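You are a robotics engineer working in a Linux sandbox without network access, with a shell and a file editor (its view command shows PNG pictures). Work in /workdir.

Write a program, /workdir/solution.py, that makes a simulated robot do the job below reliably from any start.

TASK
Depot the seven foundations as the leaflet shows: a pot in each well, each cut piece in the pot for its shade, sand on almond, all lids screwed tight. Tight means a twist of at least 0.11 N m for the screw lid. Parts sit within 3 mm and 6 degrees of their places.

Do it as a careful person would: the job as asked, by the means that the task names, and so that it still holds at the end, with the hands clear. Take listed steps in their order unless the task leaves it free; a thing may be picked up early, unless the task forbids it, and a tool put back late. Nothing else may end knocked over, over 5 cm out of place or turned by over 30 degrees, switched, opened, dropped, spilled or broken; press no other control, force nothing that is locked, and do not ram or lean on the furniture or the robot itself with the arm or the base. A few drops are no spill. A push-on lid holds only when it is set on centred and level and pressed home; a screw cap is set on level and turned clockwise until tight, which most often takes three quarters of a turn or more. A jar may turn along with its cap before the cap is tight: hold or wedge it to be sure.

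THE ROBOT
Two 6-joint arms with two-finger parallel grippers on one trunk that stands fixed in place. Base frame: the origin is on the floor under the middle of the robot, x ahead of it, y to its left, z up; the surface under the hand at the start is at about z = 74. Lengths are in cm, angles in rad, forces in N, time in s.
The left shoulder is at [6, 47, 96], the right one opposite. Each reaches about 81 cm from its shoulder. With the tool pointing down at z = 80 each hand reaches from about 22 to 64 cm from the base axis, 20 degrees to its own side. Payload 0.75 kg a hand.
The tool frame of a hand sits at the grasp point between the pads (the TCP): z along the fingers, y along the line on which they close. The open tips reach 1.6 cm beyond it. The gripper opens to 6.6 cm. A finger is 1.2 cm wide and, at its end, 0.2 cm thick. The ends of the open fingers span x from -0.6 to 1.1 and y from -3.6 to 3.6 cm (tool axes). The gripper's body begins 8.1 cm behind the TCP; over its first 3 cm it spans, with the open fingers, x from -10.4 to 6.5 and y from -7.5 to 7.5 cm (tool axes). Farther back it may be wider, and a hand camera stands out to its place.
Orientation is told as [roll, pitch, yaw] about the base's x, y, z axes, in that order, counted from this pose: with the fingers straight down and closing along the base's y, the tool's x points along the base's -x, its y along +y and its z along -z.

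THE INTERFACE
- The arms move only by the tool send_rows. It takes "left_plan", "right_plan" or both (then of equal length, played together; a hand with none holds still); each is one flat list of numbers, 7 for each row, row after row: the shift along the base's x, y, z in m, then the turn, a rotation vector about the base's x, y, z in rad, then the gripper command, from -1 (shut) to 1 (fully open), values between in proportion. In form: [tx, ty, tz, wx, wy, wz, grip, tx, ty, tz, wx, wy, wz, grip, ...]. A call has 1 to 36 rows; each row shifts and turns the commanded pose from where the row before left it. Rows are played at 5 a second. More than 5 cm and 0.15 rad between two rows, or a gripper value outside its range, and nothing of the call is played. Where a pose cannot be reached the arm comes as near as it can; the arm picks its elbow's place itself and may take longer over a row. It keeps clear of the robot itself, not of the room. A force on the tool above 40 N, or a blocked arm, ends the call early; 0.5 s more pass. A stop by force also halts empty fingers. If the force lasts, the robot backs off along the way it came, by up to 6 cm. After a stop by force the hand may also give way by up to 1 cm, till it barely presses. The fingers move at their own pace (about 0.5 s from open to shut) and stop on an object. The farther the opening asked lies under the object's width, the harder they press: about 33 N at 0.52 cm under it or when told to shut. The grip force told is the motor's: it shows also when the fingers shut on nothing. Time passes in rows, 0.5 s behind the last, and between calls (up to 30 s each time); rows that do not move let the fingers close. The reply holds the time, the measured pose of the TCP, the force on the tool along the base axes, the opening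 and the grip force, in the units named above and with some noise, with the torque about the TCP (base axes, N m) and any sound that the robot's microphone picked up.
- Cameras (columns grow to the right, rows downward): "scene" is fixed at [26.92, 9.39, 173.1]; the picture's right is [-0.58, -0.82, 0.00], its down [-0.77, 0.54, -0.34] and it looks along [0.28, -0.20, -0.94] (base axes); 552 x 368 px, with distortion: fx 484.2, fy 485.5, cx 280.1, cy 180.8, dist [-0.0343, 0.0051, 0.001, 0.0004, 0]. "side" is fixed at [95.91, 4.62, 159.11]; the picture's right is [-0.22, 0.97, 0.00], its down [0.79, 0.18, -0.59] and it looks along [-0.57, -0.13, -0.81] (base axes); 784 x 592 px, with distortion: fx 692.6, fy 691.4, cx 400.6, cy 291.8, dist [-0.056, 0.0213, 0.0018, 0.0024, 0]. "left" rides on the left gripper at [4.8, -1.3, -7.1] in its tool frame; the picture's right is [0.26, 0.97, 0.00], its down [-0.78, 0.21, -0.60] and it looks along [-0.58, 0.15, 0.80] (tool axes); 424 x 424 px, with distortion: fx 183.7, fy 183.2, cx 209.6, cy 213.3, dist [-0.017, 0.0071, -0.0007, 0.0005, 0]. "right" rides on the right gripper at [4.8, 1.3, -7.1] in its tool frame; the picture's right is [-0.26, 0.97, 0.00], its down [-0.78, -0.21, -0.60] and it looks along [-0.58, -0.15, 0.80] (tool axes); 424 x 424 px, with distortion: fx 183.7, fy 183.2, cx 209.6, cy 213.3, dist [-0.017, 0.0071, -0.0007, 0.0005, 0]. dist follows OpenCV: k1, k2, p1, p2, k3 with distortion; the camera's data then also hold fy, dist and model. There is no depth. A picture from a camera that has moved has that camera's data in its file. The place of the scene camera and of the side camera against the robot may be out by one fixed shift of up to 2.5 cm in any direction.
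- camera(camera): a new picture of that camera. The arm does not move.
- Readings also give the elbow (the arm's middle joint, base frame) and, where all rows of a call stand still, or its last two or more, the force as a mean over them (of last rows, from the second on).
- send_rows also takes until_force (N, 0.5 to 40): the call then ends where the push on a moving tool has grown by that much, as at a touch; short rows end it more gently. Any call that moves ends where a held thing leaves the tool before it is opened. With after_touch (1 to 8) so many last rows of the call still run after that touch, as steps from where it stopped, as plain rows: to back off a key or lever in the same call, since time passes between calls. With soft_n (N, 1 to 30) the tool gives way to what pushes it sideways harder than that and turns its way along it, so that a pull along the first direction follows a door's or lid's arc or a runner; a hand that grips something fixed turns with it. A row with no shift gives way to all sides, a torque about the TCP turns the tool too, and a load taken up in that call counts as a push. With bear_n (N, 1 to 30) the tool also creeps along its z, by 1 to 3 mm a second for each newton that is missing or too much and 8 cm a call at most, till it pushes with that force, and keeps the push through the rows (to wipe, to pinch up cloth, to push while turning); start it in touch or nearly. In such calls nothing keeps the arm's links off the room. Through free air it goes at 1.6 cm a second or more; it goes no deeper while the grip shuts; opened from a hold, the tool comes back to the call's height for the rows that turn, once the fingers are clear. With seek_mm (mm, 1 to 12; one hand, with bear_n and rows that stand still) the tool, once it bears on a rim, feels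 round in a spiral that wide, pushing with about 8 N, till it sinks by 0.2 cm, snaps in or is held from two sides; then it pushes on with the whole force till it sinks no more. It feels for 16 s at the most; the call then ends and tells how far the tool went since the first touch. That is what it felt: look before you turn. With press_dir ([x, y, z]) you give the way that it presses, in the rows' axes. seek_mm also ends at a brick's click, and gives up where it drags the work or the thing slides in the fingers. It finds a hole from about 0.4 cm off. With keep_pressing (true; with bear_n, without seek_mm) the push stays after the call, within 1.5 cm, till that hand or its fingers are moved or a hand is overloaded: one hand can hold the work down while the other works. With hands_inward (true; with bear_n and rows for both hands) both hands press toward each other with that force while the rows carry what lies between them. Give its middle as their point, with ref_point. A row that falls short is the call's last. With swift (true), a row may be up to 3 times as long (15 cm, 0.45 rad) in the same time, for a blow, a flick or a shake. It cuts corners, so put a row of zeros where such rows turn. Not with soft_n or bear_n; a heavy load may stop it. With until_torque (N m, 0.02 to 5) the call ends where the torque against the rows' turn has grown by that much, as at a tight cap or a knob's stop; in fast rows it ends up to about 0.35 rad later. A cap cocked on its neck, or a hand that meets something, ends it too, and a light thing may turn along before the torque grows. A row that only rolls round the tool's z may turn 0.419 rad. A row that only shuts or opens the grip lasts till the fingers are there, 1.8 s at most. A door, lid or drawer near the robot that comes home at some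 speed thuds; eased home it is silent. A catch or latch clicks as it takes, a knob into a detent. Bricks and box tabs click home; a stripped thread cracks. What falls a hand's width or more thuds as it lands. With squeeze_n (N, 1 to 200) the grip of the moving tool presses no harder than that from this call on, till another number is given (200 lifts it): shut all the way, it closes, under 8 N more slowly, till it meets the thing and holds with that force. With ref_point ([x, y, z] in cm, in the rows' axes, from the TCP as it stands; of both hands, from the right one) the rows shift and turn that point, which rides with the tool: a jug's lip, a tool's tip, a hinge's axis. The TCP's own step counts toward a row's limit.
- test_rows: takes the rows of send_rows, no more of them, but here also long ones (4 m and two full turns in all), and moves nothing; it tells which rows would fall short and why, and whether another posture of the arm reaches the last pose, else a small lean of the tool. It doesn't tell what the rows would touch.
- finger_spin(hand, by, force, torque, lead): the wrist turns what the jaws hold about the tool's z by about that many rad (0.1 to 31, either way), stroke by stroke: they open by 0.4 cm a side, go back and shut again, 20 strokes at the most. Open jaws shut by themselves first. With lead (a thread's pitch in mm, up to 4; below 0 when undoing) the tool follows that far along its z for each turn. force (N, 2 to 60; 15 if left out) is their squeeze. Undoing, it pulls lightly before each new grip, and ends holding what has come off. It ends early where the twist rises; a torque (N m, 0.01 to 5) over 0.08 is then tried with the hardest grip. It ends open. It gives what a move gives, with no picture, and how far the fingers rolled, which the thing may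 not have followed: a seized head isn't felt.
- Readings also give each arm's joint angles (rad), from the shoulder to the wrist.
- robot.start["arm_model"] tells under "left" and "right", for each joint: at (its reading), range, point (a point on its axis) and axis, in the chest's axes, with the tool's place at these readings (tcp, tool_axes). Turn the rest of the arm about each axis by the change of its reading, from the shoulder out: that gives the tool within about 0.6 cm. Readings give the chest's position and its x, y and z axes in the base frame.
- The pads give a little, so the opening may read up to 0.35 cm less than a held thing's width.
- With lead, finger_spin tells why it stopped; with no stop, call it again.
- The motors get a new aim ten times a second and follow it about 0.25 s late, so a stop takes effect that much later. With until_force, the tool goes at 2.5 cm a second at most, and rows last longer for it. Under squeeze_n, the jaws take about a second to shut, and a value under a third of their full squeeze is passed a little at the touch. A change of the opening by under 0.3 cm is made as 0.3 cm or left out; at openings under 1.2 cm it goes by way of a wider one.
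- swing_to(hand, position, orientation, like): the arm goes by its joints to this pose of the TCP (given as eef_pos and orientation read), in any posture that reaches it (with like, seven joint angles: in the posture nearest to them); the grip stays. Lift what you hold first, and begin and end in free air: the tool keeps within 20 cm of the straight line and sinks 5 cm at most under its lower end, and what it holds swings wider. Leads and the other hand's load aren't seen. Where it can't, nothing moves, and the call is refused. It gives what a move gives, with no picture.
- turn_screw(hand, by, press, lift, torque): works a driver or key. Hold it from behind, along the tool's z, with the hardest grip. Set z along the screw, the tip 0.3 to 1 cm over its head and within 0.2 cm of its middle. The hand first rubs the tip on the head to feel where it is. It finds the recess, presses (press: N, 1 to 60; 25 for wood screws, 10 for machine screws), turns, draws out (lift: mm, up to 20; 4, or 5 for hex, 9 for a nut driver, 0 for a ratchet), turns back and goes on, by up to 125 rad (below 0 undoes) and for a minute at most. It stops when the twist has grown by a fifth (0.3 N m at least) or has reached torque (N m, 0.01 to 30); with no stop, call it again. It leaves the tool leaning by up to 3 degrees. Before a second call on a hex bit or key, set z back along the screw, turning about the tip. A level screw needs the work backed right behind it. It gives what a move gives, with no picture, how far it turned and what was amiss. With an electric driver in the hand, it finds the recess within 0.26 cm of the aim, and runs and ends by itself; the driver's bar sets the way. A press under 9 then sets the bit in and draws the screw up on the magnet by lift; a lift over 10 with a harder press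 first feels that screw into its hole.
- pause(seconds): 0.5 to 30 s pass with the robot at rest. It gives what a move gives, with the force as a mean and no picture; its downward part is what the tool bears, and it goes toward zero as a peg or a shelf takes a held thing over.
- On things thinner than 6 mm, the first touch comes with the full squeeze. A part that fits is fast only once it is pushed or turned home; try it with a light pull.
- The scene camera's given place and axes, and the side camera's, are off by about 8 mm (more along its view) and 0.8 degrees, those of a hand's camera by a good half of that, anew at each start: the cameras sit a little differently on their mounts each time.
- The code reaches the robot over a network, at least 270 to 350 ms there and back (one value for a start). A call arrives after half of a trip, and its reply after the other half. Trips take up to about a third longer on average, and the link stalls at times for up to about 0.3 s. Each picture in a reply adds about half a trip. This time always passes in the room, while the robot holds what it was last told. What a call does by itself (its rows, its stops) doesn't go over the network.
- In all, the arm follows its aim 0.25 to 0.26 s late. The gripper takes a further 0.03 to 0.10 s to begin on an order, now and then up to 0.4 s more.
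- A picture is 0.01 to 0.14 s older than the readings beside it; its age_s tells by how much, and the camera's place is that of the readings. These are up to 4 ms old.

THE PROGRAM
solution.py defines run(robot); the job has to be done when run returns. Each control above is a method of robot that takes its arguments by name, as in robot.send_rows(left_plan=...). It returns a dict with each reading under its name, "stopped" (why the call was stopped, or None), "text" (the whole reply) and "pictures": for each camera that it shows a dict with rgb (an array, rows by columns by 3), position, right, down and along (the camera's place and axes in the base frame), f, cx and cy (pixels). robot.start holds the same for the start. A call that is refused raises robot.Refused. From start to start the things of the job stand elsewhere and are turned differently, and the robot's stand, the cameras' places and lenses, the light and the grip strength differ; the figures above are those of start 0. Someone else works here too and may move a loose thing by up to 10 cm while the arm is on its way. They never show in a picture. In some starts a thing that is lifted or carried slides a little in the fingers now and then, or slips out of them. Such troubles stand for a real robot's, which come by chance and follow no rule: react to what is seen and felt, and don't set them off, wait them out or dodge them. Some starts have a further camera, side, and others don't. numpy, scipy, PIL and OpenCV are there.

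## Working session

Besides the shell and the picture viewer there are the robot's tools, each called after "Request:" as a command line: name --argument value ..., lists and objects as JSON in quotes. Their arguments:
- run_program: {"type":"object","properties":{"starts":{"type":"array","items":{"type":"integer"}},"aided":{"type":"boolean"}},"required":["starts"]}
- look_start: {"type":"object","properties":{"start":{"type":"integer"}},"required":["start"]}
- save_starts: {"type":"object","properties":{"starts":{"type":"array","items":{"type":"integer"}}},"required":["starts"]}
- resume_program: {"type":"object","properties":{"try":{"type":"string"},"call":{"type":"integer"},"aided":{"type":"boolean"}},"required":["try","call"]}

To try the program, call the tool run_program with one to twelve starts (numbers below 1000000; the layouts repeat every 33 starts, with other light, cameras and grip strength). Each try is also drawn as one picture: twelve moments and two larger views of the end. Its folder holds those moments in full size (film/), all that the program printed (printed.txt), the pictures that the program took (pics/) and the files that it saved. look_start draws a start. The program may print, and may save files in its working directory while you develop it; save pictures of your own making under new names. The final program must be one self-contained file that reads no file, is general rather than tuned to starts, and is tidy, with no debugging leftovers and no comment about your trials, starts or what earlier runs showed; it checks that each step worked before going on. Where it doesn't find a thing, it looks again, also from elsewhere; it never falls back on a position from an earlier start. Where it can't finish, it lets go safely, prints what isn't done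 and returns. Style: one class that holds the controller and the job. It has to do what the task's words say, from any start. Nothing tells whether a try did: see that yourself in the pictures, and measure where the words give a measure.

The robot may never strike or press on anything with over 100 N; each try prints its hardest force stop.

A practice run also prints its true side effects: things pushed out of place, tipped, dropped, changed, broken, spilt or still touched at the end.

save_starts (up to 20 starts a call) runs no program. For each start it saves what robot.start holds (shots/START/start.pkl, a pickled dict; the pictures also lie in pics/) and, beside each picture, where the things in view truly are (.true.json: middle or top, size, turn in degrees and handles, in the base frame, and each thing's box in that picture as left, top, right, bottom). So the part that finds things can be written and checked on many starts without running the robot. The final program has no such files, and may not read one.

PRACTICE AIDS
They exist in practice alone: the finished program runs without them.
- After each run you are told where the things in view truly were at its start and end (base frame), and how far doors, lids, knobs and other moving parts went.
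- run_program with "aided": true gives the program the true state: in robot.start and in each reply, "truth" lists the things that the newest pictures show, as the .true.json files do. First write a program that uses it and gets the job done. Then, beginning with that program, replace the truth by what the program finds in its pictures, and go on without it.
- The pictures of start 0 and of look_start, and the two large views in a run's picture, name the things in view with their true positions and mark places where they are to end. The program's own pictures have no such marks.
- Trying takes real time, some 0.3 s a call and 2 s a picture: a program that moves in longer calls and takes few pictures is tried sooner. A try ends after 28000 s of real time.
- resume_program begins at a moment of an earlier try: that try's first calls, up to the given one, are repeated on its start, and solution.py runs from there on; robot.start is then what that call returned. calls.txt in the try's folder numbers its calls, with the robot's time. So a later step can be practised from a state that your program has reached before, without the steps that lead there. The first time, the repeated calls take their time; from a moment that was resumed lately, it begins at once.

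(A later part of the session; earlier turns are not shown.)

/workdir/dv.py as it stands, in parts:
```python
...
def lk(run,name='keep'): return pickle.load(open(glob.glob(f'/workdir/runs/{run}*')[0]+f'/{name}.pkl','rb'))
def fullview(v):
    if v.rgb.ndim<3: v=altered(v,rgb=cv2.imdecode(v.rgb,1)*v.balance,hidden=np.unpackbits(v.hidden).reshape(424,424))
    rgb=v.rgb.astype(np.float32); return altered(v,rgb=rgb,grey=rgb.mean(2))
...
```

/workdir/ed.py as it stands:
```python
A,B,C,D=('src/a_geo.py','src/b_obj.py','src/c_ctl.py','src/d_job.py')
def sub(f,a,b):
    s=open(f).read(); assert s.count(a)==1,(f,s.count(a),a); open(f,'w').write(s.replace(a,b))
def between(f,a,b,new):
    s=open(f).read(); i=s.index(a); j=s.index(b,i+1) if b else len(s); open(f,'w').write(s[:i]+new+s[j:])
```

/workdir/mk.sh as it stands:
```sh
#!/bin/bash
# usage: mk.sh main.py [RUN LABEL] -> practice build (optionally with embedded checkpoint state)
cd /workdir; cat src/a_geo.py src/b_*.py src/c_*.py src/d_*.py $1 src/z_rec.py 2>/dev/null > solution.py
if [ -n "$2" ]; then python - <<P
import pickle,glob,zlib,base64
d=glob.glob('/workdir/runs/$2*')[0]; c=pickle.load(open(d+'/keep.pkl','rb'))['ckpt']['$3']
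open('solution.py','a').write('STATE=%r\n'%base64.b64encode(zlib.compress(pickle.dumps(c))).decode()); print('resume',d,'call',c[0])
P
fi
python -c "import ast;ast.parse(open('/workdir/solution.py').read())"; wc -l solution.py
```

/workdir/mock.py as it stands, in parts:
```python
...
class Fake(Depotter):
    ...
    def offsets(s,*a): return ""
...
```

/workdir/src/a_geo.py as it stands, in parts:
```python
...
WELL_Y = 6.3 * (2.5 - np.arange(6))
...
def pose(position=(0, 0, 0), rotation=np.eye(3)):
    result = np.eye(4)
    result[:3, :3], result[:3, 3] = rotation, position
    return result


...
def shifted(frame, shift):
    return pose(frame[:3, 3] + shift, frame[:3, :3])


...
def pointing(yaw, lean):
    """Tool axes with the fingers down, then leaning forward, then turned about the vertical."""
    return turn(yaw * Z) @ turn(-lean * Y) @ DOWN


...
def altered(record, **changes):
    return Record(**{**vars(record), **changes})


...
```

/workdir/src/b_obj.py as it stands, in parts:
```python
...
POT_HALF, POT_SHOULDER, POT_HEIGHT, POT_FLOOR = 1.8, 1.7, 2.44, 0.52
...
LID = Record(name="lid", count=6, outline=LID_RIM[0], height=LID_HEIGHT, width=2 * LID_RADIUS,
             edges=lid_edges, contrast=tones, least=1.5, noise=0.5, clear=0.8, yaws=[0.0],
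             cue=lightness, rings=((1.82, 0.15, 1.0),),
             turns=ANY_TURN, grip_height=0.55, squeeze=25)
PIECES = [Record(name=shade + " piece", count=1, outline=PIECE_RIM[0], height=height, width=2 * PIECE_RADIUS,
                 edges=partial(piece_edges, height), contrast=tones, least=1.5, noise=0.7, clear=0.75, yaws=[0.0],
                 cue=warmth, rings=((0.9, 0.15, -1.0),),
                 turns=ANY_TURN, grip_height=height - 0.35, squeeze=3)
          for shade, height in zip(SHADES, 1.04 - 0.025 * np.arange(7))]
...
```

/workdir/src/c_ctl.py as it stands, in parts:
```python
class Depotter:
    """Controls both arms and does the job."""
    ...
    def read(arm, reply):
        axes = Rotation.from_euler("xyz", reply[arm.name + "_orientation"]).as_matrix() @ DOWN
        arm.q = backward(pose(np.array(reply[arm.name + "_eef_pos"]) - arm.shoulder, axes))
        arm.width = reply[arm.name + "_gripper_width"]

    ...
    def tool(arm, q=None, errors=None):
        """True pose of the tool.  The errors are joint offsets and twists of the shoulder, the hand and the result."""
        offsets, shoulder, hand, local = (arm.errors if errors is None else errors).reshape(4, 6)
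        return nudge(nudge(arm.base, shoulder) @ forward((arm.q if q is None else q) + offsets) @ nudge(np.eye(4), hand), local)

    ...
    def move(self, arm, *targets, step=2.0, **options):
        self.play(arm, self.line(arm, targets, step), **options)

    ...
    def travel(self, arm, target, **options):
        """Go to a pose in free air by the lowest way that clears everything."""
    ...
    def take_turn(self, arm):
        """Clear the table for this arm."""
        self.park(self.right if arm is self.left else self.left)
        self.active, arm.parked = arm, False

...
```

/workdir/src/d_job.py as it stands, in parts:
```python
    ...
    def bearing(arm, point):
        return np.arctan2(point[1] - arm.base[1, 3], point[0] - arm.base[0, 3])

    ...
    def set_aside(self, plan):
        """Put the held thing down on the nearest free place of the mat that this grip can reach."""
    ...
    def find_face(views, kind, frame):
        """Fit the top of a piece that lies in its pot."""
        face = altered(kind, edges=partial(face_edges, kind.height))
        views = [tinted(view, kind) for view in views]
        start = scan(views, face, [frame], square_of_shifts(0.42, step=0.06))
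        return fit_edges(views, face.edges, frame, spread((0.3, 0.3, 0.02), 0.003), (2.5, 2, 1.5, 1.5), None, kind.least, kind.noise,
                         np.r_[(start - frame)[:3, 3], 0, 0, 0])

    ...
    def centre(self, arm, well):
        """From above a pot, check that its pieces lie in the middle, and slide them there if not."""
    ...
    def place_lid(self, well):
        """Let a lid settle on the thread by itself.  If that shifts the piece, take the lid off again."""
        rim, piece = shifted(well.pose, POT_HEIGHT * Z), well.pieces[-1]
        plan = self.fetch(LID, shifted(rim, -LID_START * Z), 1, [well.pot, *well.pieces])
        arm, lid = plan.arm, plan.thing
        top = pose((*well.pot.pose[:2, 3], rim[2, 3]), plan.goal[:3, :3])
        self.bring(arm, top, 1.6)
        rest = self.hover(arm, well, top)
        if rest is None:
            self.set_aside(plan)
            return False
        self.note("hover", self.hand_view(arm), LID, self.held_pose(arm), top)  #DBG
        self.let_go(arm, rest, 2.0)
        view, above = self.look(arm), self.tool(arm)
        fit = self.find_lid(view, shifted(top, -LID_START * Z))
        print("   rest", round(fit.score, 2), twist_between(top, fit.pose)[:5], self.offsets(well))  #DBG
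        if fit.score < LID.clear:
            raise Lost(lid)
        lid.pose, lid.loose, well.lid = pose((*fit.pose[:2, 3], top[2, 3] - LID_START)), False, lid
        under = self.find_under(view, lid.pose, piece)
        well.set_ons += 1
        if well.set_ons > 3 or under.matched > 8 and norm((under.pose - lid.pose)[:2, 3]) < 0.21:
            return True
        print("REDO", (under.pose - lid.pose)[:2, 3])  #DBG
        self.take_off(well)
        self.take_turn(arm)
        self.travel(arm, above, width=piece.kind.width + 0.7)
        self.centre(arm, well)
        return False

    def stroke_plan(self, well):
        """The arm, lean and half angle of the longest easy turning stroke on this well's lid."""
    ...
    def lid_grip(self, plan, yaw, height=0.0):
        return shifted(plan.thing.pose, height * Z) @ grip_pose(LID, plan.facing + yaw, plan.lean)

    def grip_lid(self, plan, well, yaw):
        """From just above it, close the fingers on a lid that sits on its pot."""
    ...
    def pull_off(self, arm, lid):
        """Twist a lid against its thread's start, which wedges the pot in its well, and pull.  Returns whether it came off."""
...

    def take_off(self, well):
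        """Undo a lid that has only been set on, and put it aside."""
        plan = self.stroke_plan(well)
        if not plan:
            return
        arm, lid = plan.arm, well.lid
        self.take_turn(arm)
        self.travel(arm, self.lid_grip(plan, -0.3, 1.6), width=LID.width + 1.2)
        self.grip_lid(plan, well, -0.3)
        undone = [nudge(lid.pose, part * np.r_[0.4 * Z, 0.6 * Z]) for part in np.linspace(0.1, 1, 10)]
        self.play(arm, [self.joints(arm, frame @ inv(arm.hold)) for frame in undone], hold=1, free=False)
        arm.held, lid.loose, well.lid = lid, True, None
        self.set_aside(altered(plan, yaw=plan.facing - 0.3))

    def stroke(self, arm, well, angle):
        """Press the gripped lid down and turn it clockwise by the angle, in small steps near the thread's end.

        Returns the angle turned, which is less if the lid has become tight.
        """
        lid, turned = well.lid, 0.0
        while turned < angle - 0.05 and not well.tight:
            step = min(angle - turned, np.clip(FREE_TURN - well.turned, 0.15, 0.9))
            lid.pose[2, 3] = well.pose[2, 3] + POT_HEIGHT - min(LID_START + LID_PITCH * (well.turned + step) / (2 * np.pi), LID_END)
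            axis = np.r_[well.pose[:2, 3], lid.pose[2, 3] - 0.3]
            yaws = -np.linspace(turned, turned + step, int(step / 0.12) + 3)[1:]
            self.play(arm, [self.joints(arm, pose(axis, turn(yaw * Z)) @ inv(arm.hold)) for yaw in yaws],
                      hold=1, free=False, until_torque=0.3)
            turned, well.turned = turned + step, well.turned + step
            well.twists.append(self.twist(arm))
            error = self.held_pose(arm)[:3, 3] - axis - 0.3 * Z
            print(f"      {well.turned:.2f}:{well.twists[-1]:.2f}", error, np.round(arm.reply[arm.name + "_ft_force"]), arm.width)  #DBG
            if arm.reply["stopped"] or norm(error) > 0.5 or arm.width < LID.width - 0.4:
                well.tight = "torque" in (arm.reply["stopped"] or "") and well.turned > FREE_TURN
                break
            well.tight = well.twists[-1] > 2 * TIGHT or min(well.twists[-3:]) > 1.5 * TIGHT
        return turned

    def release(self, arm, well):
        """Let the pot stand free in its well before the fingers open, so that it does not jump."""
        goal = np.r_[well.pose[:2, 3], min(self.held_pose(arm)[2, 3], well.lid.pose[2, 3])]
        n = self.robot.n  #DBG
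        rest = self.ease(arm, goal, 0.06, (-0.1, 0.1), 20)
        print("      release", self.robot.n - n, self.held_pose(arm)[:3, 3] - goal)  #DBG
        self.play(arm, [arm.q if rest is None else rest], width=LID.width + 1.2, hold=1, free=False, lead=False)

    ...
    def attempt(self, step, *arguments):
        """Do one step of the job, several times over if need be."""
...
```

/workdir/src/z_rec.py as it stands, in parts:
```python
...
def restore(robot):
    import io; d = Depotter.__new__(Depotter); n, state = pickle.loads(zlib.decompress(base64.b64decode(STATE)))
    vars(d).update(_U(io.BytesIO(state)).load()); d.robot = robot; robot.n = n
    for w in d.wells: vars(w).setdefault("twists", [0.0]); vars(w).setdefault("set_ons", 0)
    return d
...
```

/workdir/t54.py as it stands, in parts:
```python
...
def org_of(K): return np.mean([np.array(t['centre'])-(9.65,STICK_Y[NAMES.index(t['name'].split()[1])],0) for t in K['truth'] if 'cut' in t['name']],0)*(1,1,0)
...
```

```bash
cd /workdir; python - <<'E'
from ed import *
between(D,"    def take_off(self","    def stroke(",'''    def take_off(self, well):
        """Undo a lid that has only been set on, and put it aside.  Returns whether it came off."""
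        plan = self.stroke_plan(well)
        if not plan:
            return False
        arm, lid = plan.arm, well.lid
        self.take_turn(arm)
        self.travel(arm, self.lid_grip(plan, -0.3, 1.6), width=LID.width + 1.2)
        self.grip_lid(plan, well, -0.3)
        self.move(arm, shifted(self.tool(arm), -0.2 * Z), hold=1, free=False)
        if not any(self.pull_off(arm, lid) for _ in range(3)):
            self.release(arm, well)
            self.move(arm, shifted(self.tool(arm), 2.0 * Z), hold=2)
            return False
        arm.held, lid.loose, well.lid = lid, True, None
        self.set_aside(altered(plan, yaw=plan.facing - 0.3))
        return True

''')
sub(D,'''        self.take_off(well)
        self.take_turn(arm)
''','''        if not self.take_off(well):
            return True
        self.take_turn(arm)
''')
E
cat > e23.py <<'E'


TAIL = 3
def main(robot, keep):
    d = restore(robot)
    for a in d.arms: d.read(a, robot.start)
    for well in d.wells[1:]:
        if d.attempt(d.place_lid, well) and d.take_off(well):
            print('TAKEN OFF', d.offsets(well), robot.n)
            arm = d.active; d.travel(arm, pose(well.pose[:3, 3] + 7 * Z, pointing(d.bearing(arm, well.pose[:3, 3]), 0.2)), width=3); d.centre(arm, well)
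            d.attempt(d.place_lid, well)
E
./mk.sh e23.py 032_start141 pieces
```

```text
resume /workdir/runs/032_start141 call 548
1778 solution.py
```

Request:
resume_program --try "032_start141" --call 548 --aided true

```text
start 141: the program ran to its end; ended at 2235 s after 847 calls; force stops 0; side effects: none; picture: runs/034_start141/film.png
truly, at the start (base frame, cm): square pot middle [51.9, 32.3, 75.2], turned -78.0 degrees; square pot middle [47.1, 21.3, 76.0], turned 69.0 degrees; square pot middle [67.2, 19.6, 75.2], turned -50.0 degrees; square pot middle [37.1, 3.0, 76.0], turned 126.0 degrees; square pot middle [31.2, 15.5, 75.7], turned -126.0 degrees; square pot middle [32.6, 27.2, 75.2], turned -39.0 degrees; cut cocoa piece middle [57.6, 9.5, 81.6], turned -90.0 degrees; cut chestnut piece middle [57.6, 4.5, 81.5], turned -90.0 degrees; cut amber piece middle [57.6, -0.5, 81.5], turned -90.0 degrees; cut toffee piece middle [57.6, -5.5, 81.5], turned -90.0 degrees; cut honey piece middle [57.6, -10.5, 81.5], turned -90.0 degrees; cut almond piece middle [57.6, -15.5, 81.5], turned -90.0 degrees; cut sand piece middle [57.6, -20.5, 81.5], turned -90.0 degrees; screw lid middle [46.9, -40.0, 74.5], turned 69.0 degrees; screw lid middle [50.0, -29.8, 75.3], turned -90.0 degrees; screw lid middle [43.2, -29.8, 75.3], turned -90.0 degrees
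truly, at the end (base frame, cm): square pot middle [48.0, 10.2, 76.4], turned -90.0 degrees; square pot middle [47.9, -2.4, 76.4], turned 90.0 degrees; square pot middle [48.0, -8.6, 76.4], turned -89.0 degrees; square pot middle [48.1, -21.3, 76.4], turned -90.0 degrees; square pot middle [48.0, -14.9, 76.4], turned -179.0 degrees; square pot middle [47.9, 4.0, 76.4], turned 0.0 degrees; cut cocoa piece middle [48.0, 10.3, 76.2], turned -119.0 degrees; cut chestnut piece middle [48.0, 4.0, 76.2], turned -99.0 degrees; cut amber piece middle [47.9, -2.3, 76.2], turned -59.0 degrees; cut toffee piece middle [48.0, -8.7, 76.2], turned -120.0 degrees; cut honey piece middle [48.0, -15.0, 76.2], turned 141.0 degrees; cut almond piece middle [48.1, -21.3, 76.2], turned 83.0 degrees; cut sand piece middle [48.0, -21.3, 77.1], turned 50.0 degrees; screw lid middle [46.9, -40.0, 74.5], turned 69.0 degrees; screw lid middle [48.0, -14.9, 77.8], turned 36.0 degrees; screw lid middle [48.1, -21.3, 77.8], turned 155.0 degrees
   rest 1.84 [ 0.01 -0.06 -0.47 -0.01  0.  ] TRUE 0,0/-1,0
   under 0.7 23 [-0.09 -0.1 ]
```

```bash
cd /workdir; grep -v "^   hold\|^   under\|^   sight\|let go\|^   grip" runs/034_start141/out.txt | cut -c1-130 | head -110
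```

```text
pick lid left -28 [-18.6  13.9  74.1] call 548
   feel 0.3 -0.072 [-3.3, 3.6, 3.0]
   hover [-0.05  0.15 -0.13  0.01 -0.01 -0.01] tries 56 call 621
   rest 1.81 [-0.06  0.12 -0.56 -0.    0.  ] TRUE 1,0
      lid 1.43 [ 0.06 -0.1   0.03 -0.    0.  ] TRUE 1,0
      pull 0 -0.04 0.21 [7.5, -7.0, -2.5]
      pull 1 -0.02 0.27 [6.3, -5.9, -6.8]
      pull 2 0.08 0.05 [1.7, -2.7, -4.1]
TAKEN OFF TRUE 0,0 643
   piece chestnut piece 0.94 [ 0.05 -0.01 -0.01] pot 0.69 [-0.02  0.08  0.  ] TRUE 0,0
pick lid left -28 [-8.8  9.  74.8] call 649
   feel 0.3 0.037 [1.2, -2.8, 5.2]
   hover [-0.04  0.06 -0.09  0.01  0.    0.  ] tries 66 call 733
   rest 1.79 [-0.03  0.02 -0.6   0.    0.01] TRUE 1,0
pick lid right -28 [-17.3   1.3  74.1] call 738
   feel 0.3 -0.0 [1.5, 0.5, 1.3]
   hover [-0.03  0.07 -0.09 -0.   -0.   -0.01] tries 42 call 798
   rest 1.85 [ 0.02  0.13 -0.47  0.01 -0.  ] TRUE -1,-2
      lid 1.49 [-0.08 -0.01  0.15 -0.01  0.03] TRUE -1,-2
      pull 0 -0.02 0.23 [9.1, 10.5, -3.8]
      pull 1 -0.01 0.22 [7.6, 9.9, -4.8]
      pull 2 -0.0 0.29 [5.9, 7.1, -5.2]
      pull 3 0.15 0.04 [4.5, 4.4, -3.9]
TAKEN OFF TRUE -2,-1 822
   piece amber piece 0.96 [-0.12 -0.06 -0.  ] pot 0.73 [0.03 0.09 0.01] TRUE -2,-1
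      touch -15 [0.15 0.08 0.08] [-6.7, -6.7, 6.1] shift [ 0.12  0.06 -0.  ]
      slid 1 [ 0.03 -0.08 -0.04] [9.0, 9.1, -0.3] call 836
   piece amber piece 0.78 [0.13 0.24 0.  ] pot 0.61 [-0.    0.09 -0.01] TRUE 1,2
      touch -15 [0.04 0.06 0.13] [-1.5, -0.5, 6.2] shift [-0.13 -0.24 -0.  ]
      slid 7 [-0.01 -0.04  0.04] [1.3, 1.5, 8.3] call 859
   piece amber piece 1.0 [ 0.05  0.05 -0.  ] pot 0.71 [-0.03 -0.02 -0.01] TRUE 0,1
pick lid right -28 [-8.8  3.1 74.8] call 867
   feel 0.3 0.047 [-0.1, -2.2, 3.1]
   hover [ 0.03 -0.03 -0.09  0.    0.   -0.01] tries 76 call 961
   rest 1.86 [ 0.01  0.04 -0.48  0.01 -0.  ] TRUE 0,1
pick lid right -28 [-13.5  -5.5  74.8] call 966
   feel 0.3 -0.005 [-3.3, -3.5, 4.7]
   hover [-0.06  0.06 -0.08  0.01  0.02 -0.01] tries 63 call 1046
   rest 1.79 [-0.05  0.05 -0.51  0.02 -0.01] TRUE 1,1
      lid 1.65 [ 0.03  0.   -0.01 -0.01 -0.01] TRUE 1,1
      pull 0 -0.01 0.26 [7.0, 6.2, -4.6]
      pull 1 -0.0 0.25 [0.5, 0.7, -1.9]
      pull 2 0.07 0.01 [5.3, 5.2, -3.5]
TAKEN OFF TRUE 0,1 1067
   piece toffee piece 1.0 [ 0.11  0.12 -0.  ] pot 0.73 [ 0.03  0.02 -0.  ] TRUE 0,1
      touch -3 [0.09 0.04 0.05] [1.9, 2.0, 5.6] shift [-0.11 -0.12 -0.  ]
      slid 3 [ 0.06  0.05 -0.03] [-1.2, -1.8, 2.4] call 1082
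   piece toffee piece 0.92 [0.03 0.07 0.  ] pot 0.64 [-0.03 -0.05 -0.01] TRUE 0,1
pick lid right -28 [-8.7 -2.9 74.8] call 1090
   feel 0.3 -0.032 [-6.2, -4.9, 3.2]
   hover [-0.02 -0.02 -0.08 -0.    0.01 -0.01] tries 42 call 1148
   rest 1.79 [ 0.11  0.12 -0.53  0.03 -0.01] TRUE 0,-1
pick lid right -28 [  2.1 -24.1  74.7] call 1153
   feel 0.3 -0.031 [-2.2, -0.9, 7.3]
   hover [ 0.04  0.09 -0.12  0.01 -0.    0.  ] tries 6 call 1178
   rest 1.88 [ 0.04  0.11 -0.51  0.01 -0.  ] TRUE 0,-1
      lid 1.63 [ 0.02  0.01  0.    0.   -0.  ] TRUE 0,-1
      pull 0 -0.02 0.32 [3.8, 3.8, -5.2]
      pull 1 0.23 0.04 [5.2, 4.6, -2.7]
TAKEN OFF TRUE -1,-1 1200
   piece honey piece 0.86 [ 0.01 -0.07  0.  ] pot 0.79 [ 0.01  0.04 -0.  ] TRUE -1,-1
pick lid right -28 [-8.8 -9.1 74.8] call 1206
   feel 0.3 -0.035 [1.0, 1.5, 5.1]
   hover [-0.04 -0.02 -0.11  0.   -0.    0.  ] tries 42 call 1266
   rest 1.75 [ 0.04  0.01 -0.49  0.02 -0.01] TRUE -1,-1
pick lid right -28 [ -4.8 -24.2  74.9] call 1271
   feel 0.3 -0.011 [-1.8, -1.0, 5.3]
   hover [ 0.05 -0.09 -0.09 -0.   -0.01 -0.  ] tries 18 call 1305
   rest 1.8 [-0.01  0.02 -0.49 -0.02  0.01] TRUE 1,-1/0,-1
      lid 1.75 [ 0.03  0.01 -0.03 -0.01  0.01] TRUE 1,-1/0,-1
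      pull 0 0.03 0.3 [-7.3, -4.4, 1.5]
      pull 1 0.07 0.27 [7.7, 5.7, -6.6]
      pull 2 0.1 0.23 [7.4, 4.4, -5.6]
      pull 3 0.18 0.28 [8.7, 6.5, -5.8]
      pull 4 0.22 0.32 [6.4, 3.7, -6.8]
      pull 5 0.74 0.05 [6.6, 3.7, -3.5]
TAKEN OFF TRUE 0,0/-1,-1 1332
   piece sand piece 0.83 [-0.01 -0.01 -0.  ] pot 0.82 [ 0.03 -0.01 -0.02] TRUE 0,0/-1,-1
pick lid right -28 [ -8.7 -15.   74.8] call 1338
   feel 0.3 -0.041 [-7.2, -3.9, 6.4]
   hover [ 0.02 -0.02 -0.1  -0.   -0.    0.  ] tries 37 call 1390
   rest 1.84 [ 0.01 -0.06 -0.47 -0.01  0.  ] TRUE 0,0/-1,0
```

```bash
cd /workdir; cat > t105.py <<'E'
from t54 import *
import glob,os
AL=[]
for d in sorted(sum((glob.glob('runs/%s*'%r) for r in sys.argv[1:]),[])):
    run=os.path.basename(d); K=lk(run); N=K['notes']
    try: org=org_of(K if run[:3] not in ('034',) else lk('032_'+run[4:]))
    except Exception: continue
    E={s[0]:s for s in K['stat'] if s[1]=='ease'}
    for i,x in enumerate(N):
        if x[0]!='hover': continue
        top=x[1].extra; w=int(np.argmin(abs(WELL_Y-top[1,3]))); c=org[:2]+(0,WELL_Y[w])
        j=i
        while N[j-1][0]=='hold' : j-=1
        e=[]
        g=lambda y,p:[t for t in y[1].truth or [] if p in t['name'] and norm(np.array(t['centre'][:2])-c)<2]
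        for y in N[j:i+1]:
            L=g(y,'lid')
            if L: e.append((y[3][2,3]-top[2,3])*10-(L[0]['centre'][2]-0.55-77.60)*10)
        n=x[4]-1; seq=[]
        while n in E or n-1 in E:
            if n in E: seq.append(E[n][3])
            n-=1
        S=np.array(seq[::-1])*10
        r=[y for y in N[i+1:i+4] if y[0]=='rest']; a=g(x,'piece'); b=g(r[0],'piece') if r else []; pa=g(x,'pot'); pb=g(r[0],'pot') if r else []
        f=lambda q,p:'%d,%d'%tuple(np.round(10*(np.array(q[-1]['centre'][:2])-p[0]['centre'][:2]))) if q and p else '?'
        if e: AL.append(np.mean(e))
        print(run[-3:],w,x[4],'bias %.1f'%np.mean(e) if e else 'bias ?',f(a,pa),'>',f(b,pb),'z',' '.join('%d'%round(10*(-1.4-v)) for v in S[-14:,2]),'| lat',' '.join('%d'%round(10*v) for v in norm(S[-8:,:2],axis=1)))
print(np.mean(AL),np.std(AL))
E
python t105.py 034; grep -B8 -A3 "call 798" runs/034_start141/out.txt | cut -c1-100
```

```text
141 1 622 bias ? 1,0 > 1,0 z -1 -1 -2 -2 -3 -5 -6 -6 -3 -5 -4 -5 -5 -13 | lat 3 3 9 8 7 6 5 4
141 1 734 bias ? 1,0 > 1,0 z 6 6 6 5 5 5 3 0 -1 -3 -6 -7 -7 -9 | lat 7 4 4 1 1 1 1 1
141 2 799 bias ? -1,0 > -1,-2 z 2 1 7 5 3 1 0 -1 -2 -2 -3 -4 -6 -9 | lat 5 5 6 4 4 3 3 3
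141 2 962 bias ? 0,1 > 0,1 z -1 -1 0 0 0 -1 -6 -7 -6 -7 -8 -8 -8 -9 | lat 12 6 5 5 5 5 4 5
141 3 1047 bias ? 1,1 > 1,1 z 0 -4 -12 -11 -10 -2 7 -6 -3 -3 -4 -5 -6 -8 | lat 21 1 4 5 5 4 4 3
141 3 1149 bias ? 0,1 > 0,-1 z 0 -2 -1 -6 3 -1 -3 -4 -6 -6 -6 -7 -7 -8 | lat 2 2 2 2 2 2 3 2
141 4 1179 bias 0.1 0,-1 > 0,-1 z 5 5 6 -1 -11 -12 | lat 13 10 9 7 9 3
141 4 1267 bias -0.2 -1,-1 > -1,-1 z 13 1 6 4 2 0 -4 -9 -11 -9 -3 1 0 -11 | lat 6 12 13 12 8 7 15 4
141 5 1306 bias -0.1 -1,0 > 0,-1 z 18 15 15 14 4 3 1 0 -6 -8 10 10 0 -9 | lat 6 6 5 6 18 20 11 6
141 5 1391 bias 0.2 -1,0 > -1,0 z -1 1 2 3 -2 3 4 -3 -4 -5 -6 -7 -8 -10 | lat 13 7 7 7 8 8 8 5
-0.016634940223938716 0.16090423804630263
   hold 1.67 [-0. -0.  0.]
   under 0.97 32 [-0.01  0.09]
   hold 1.71 [-0.  0.  0.]
   under 0.94 32 [-0.    0.09]
   hold 1.69 [-0.  0.  0.]
   under 0.94 32 [-0.01  0.11]
   hold 1.67 [-0.  0.  0.]
   under 0.97 33 [-0.01  0.1 ]
   hover [-0.03  0.07 -0.09 -0.   -0.   -0.01] tries 42 call 798
   let go [-0.08  0.12  0.01  0.01  0.    0.  ] 4.39 0.0
   rest 1.85 [ 0.02  0.13 -0.47  0.01 -0.  ] TRUE -1,-2
   under 0.89 32 [-0.05  0.07]
```

```bash
cd /workdir
grep -h "neck" runs/032*/out.txt | awk '{print $2"/"$3}' | tr '\n' ' '; echo; grep -h "fingers" runs/032*/out.txt | cut -c1-120; grep -h "^   piece" runs/032*/out.txt | awk '{print $4}' | sort -n | head -8 | tr '\n' ' '; cat mock.py | head -60
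```

```text
0.72/63 0.69/61 0.73/64 0.73/64 0.6/53 0.64/56 0.76/67 0.67/59 0.7/62 0.64/56 0.73/64 0.7/62 0.76/67 0.78/69 0.8/70 0.78/69 0.78/69 0.56/49 0.6/53 0.7/62 0.74/65 0.71/63 0.75/66 0.6/53 0.66/58 0.78/69 0.74/65 0.73/64 0.41/36 0.69/61 0.69/61 
left fingers 112 1.0 | 306 0.94; 306 0.92; 390 0.91; 412 0.89; 153 0.85; 63 0.89; 89 0.86; 281 0.94
right fingers 112 1.0 | 289 0.96; 327 0.96; 384 0.94; 337 0.86; 129 0.79; 29 0.41; 86 0.8; 253 0.93
left fingers 111 0.99 | 297 0.97; 307 0.97; 379 0.96; 332 0.89; 169 0.97; 82 0.88; 163 0.93; 295 0.95
right fingers 112 1.0 | 249 0.9; 302 0.89; 324 0.9; 284 0.8; 87 0.63; 47 0.64; 123 0.8; 320 0.93
left fingers 108 0.96 | 216 0.95; 329 0.98; 339 0.96; 336 0.9; 125 0.93; 53 0.9; 136 0.94; 218 0.96
right fingers 109 0.97 | 310 0.98; 313 0.98; 416 0.95; 407 0.89; 160 0.82; 70 0.79; 99 0.91; 290 0.94
left fingers 111 0.99 | 250 0.88; 296 0.86; 324 0.87; 301 0.82; 131 0.86; 72 0.96; 137 0.85; 250 0.87
right fingers 61 0.54 | 303 0.99; 284 0.99; 361 0.95; 345 0.9; 145 0.81; 32 0.48; 158 0.84; 292 0.94
left fingers 111 0.99 | 252 0.9; 268 0.86; 345 0.87; 322 0.86; 161 0.87; 79 0.83; 129 0.82; 241 0.9
right fingers 112 1.0 | 260 0.9; 321 0.9; 371 0.93; 313 0.82; 86 0.65; 38 0.63; 119 0.82; 279 0.94
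left fingers 110 0.98 | 269 0.93; 300 0.94; 340 0.91; 317 0.86; 115 0.85; 64 0.86; 150 0.87; 274 0.94
right fingers 112 1.0 | 315 0.98; 304 0.98; 371 0.96; 333 0.88; 129 0.72; 65 0.66; 160 0.89; 295 0.95
0.34 0.5 0.52 0.55 0.55 0.56 0.58 0.67 from dv import *
import os
class Mock:
    def __init__(s):
        s.start=pickle.load(open('shots/0/start.pkl','rb')); s.n=0; s.d=None; s.turned=0
    def stat(s,*a): pass
    def pause(s,**kw): return s.last
    def send_rows(s,**kw):
        s.last=s._send(**kw); return s.last
    def _send(s,**kw):
        s.n+=1; arm=s.d.left if 'left_plan' in kw else s.d.right; n=arm.name; P=np.array(kw[n+'_plan']).reshape(-1,7)
        assert norm(P[:,:3],axis=1).max()<=0.05 and norm(P[:,3:6],axis=1).max()<=0.15 and len(P)<=36
        s.rows+=len(P)+2.5
        T=arm.aim; q=backward(T)
        if not ((q>JOINT_LOW-.15).all() and (q<JOINT_HIGH+.15).all()) or norm(wrist_of(T))>60.5: print('LIMIT',q,norm(wrist_of(T)))
        w=arm.grip
        if w==0: w=arm.held.kind.width-0.05 if arm.held else s.w
        s.turned=s.turned+abs(P[:,5].sum()) if arm.grip==0 and not arm.held else (0 if arm.held else s.turned)
        return {n+'_eef_pos':T[:3,3]+arm.shoulder,n+'_orientation':Rotation.from_matrix(T[:3,:3]@DOWN).as_euler('xyz'),n+'_gripper_width':w,'stopped':None,n+'_grip_force':30,n+'_ft_force':[0,0,0],n+'_moment':[0,0,0.3*(s.turned>6.3)]}
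class Fake(Depotter):
    def note(s,*a): pass
    def checkpoint(s,*a): pass
    def offsets(s,*a): return ""
    def lag_terms(s,q,side): return np.zeros((6,18))
    def learn_lag(s,*a): pass
    def ease(s,arm,goal,*a,**k): s.move(arm,shifted(s.tool(arm),goal-s.held_pose(arm)[:3,3])); return arm.q
    def look(s,arm): s.robot.pics+=1; return altered(V,pose=s.tool(arm)@arm.mount,fit=Record(matched=0,twist=np.zeros(6)))
    def sight(s,arm,thing): s.look(arm)
    def check_hold(s,arm): return s.look(arm)
    def hand_view(s,arm): return None
    def check_neck(s,arm,well): s.look(arm)
    def close(s,arm,kind): s.robot.w=kind.width; return super().close(arm,kind)
    def find_face(s,v,k,f,p=None): return Record(pose=f,share=1,matched=1,twist=np.zeros(6))
    def sight_through_lid(s,arm,well): s.look(arm)
    def find_neck(s,v,f): return Record(pose=f,share=1,matched=1,twist=np.zeros(6))
    def examine(s,arm,well): well.pieces[-1].pose=shifted(well.pot.pose,(0.2*np.random.rand(),0,0.52))
    def find_under(s,v,l,p): return Record(pose=shifted(l,0.25*np.random.rand()*X),matched=20)
    def find_lid(s,arm,g): return Record(pose=g.copy(),share=1,score=2)
    def play(s,arm,path,*a,**k):
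        if path:
            pts=hand_points(arm.width)
            r=min(min(s.room(carry(s.tool(arm,q),pts),[t for t in s.things if norm(t.pose[:2,3]-s.tool(arm,q)[:2,3])<2.5+0.6*(t is arm.held)]),s.headroom(carry(s.tool(arm,q),pts))+0.2) for q in path)
            if r<0.15: print('CLOSE',round(r,2),s.tool(arm,path[-1])[:3,3],sys._getframe(1).f_code.co_name,sys._getframe(2).f_code.co_name)
        return super().play(arm,path,*a,**k)
    def prepare(s):
        for arm in s.arms: arm.base=pose(arm.shoulder-ORG)
        s.things+= [Record(kind=k,pose=p,loose=True) for k,p in LAY]
V=survey(34)['views'][0]
if __name__=='__main__':
    if not os.path.exists('lay.pkl'):
        out={}
        for st in (34,40,51,55,62,76,87,94):
            K=survey(st); out[st]=(K['org'],[(k.name,f.pose) for k in (POT,LID) for f in detect(K['views'],k)[:6]])
        pickle.dump(out,open('lay.pkl','wb'))
    LL=pickle.load(open('lay.pkl','rb'))
    for st in map(int,sys.argv[1:]):
        ORG,L=LL[st]; LAY=[({'pot':POT,'lid':LID}[k],p) for k,p in L]; print('#### start',st,ORG); t=time.time()
        r=Mock(); r.rows=r.pics=0; d=Fake(r); r.d=d; d.work(); print('#### calls',r.n,'pics',r.pics,'s',r.rows/5,'cpu',round(time.time()-t))
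```

```bash
cd /workdir; cat > t106.py <<'E'
from t54 import *
import glob,os
for d in sorted(glob.glob('runs/032*')+glob.glob('runs/029*')):
    run=os.path.basename(d); K=lk(run); N=[x for x in K['notes'] if x[0]=='examine']; out=[]
    for i in range(0,len(N),3):
        x=N[i]
        if x[2] not in ('almond piece','sand piece'): continue
        V=[fullview(y[1]) for y in N[i:i+3]]; pot=x[1].extra
        a=Depotter.find_face(V,PIECES[5],shifted(pot,POT_FLOOR*Z)); s=Depotter.find_face(V,PIECES[6],shifted(pot,(POT_FLOOR+PIECES[5].height)*Z))
        out.append('%s %.2f/%.2f'%(x[2][0],a.share,s.share))
    print(run[-3:],' | '.join(out))
E
python t106.py
```

```text
104 a 0.72/0.57 | s 0.69/0.93
108 a 0.82/0.50 | s 0.42/0.89
110 a 0.75/0.48 | s 0.52/0.91
113 a 0.62/0.57 | s 0.77/0.83
115 a 0.84/0.60 | s 0.66/0.93 | s 0.66/0.84
118 a 0.56/0.45 | a 0.69/0.48 | s 0.41/0.90 | s 0.42/0.84
121 a 0.67/0.33 | s 0.51/0.96 | s 0.40/0.86 | s 0.51/0.75 | s 0.24/0.34
127 
131 a 0.50/0.65 | a 0.78/0.40 | s 0.73/0.94
141 a 0.69/0.61 | a 0.82/0.56 | s 0.45/0.90 | s 0.52/0.88 | s 0.46/0.77 | s 0.51/0.95
```

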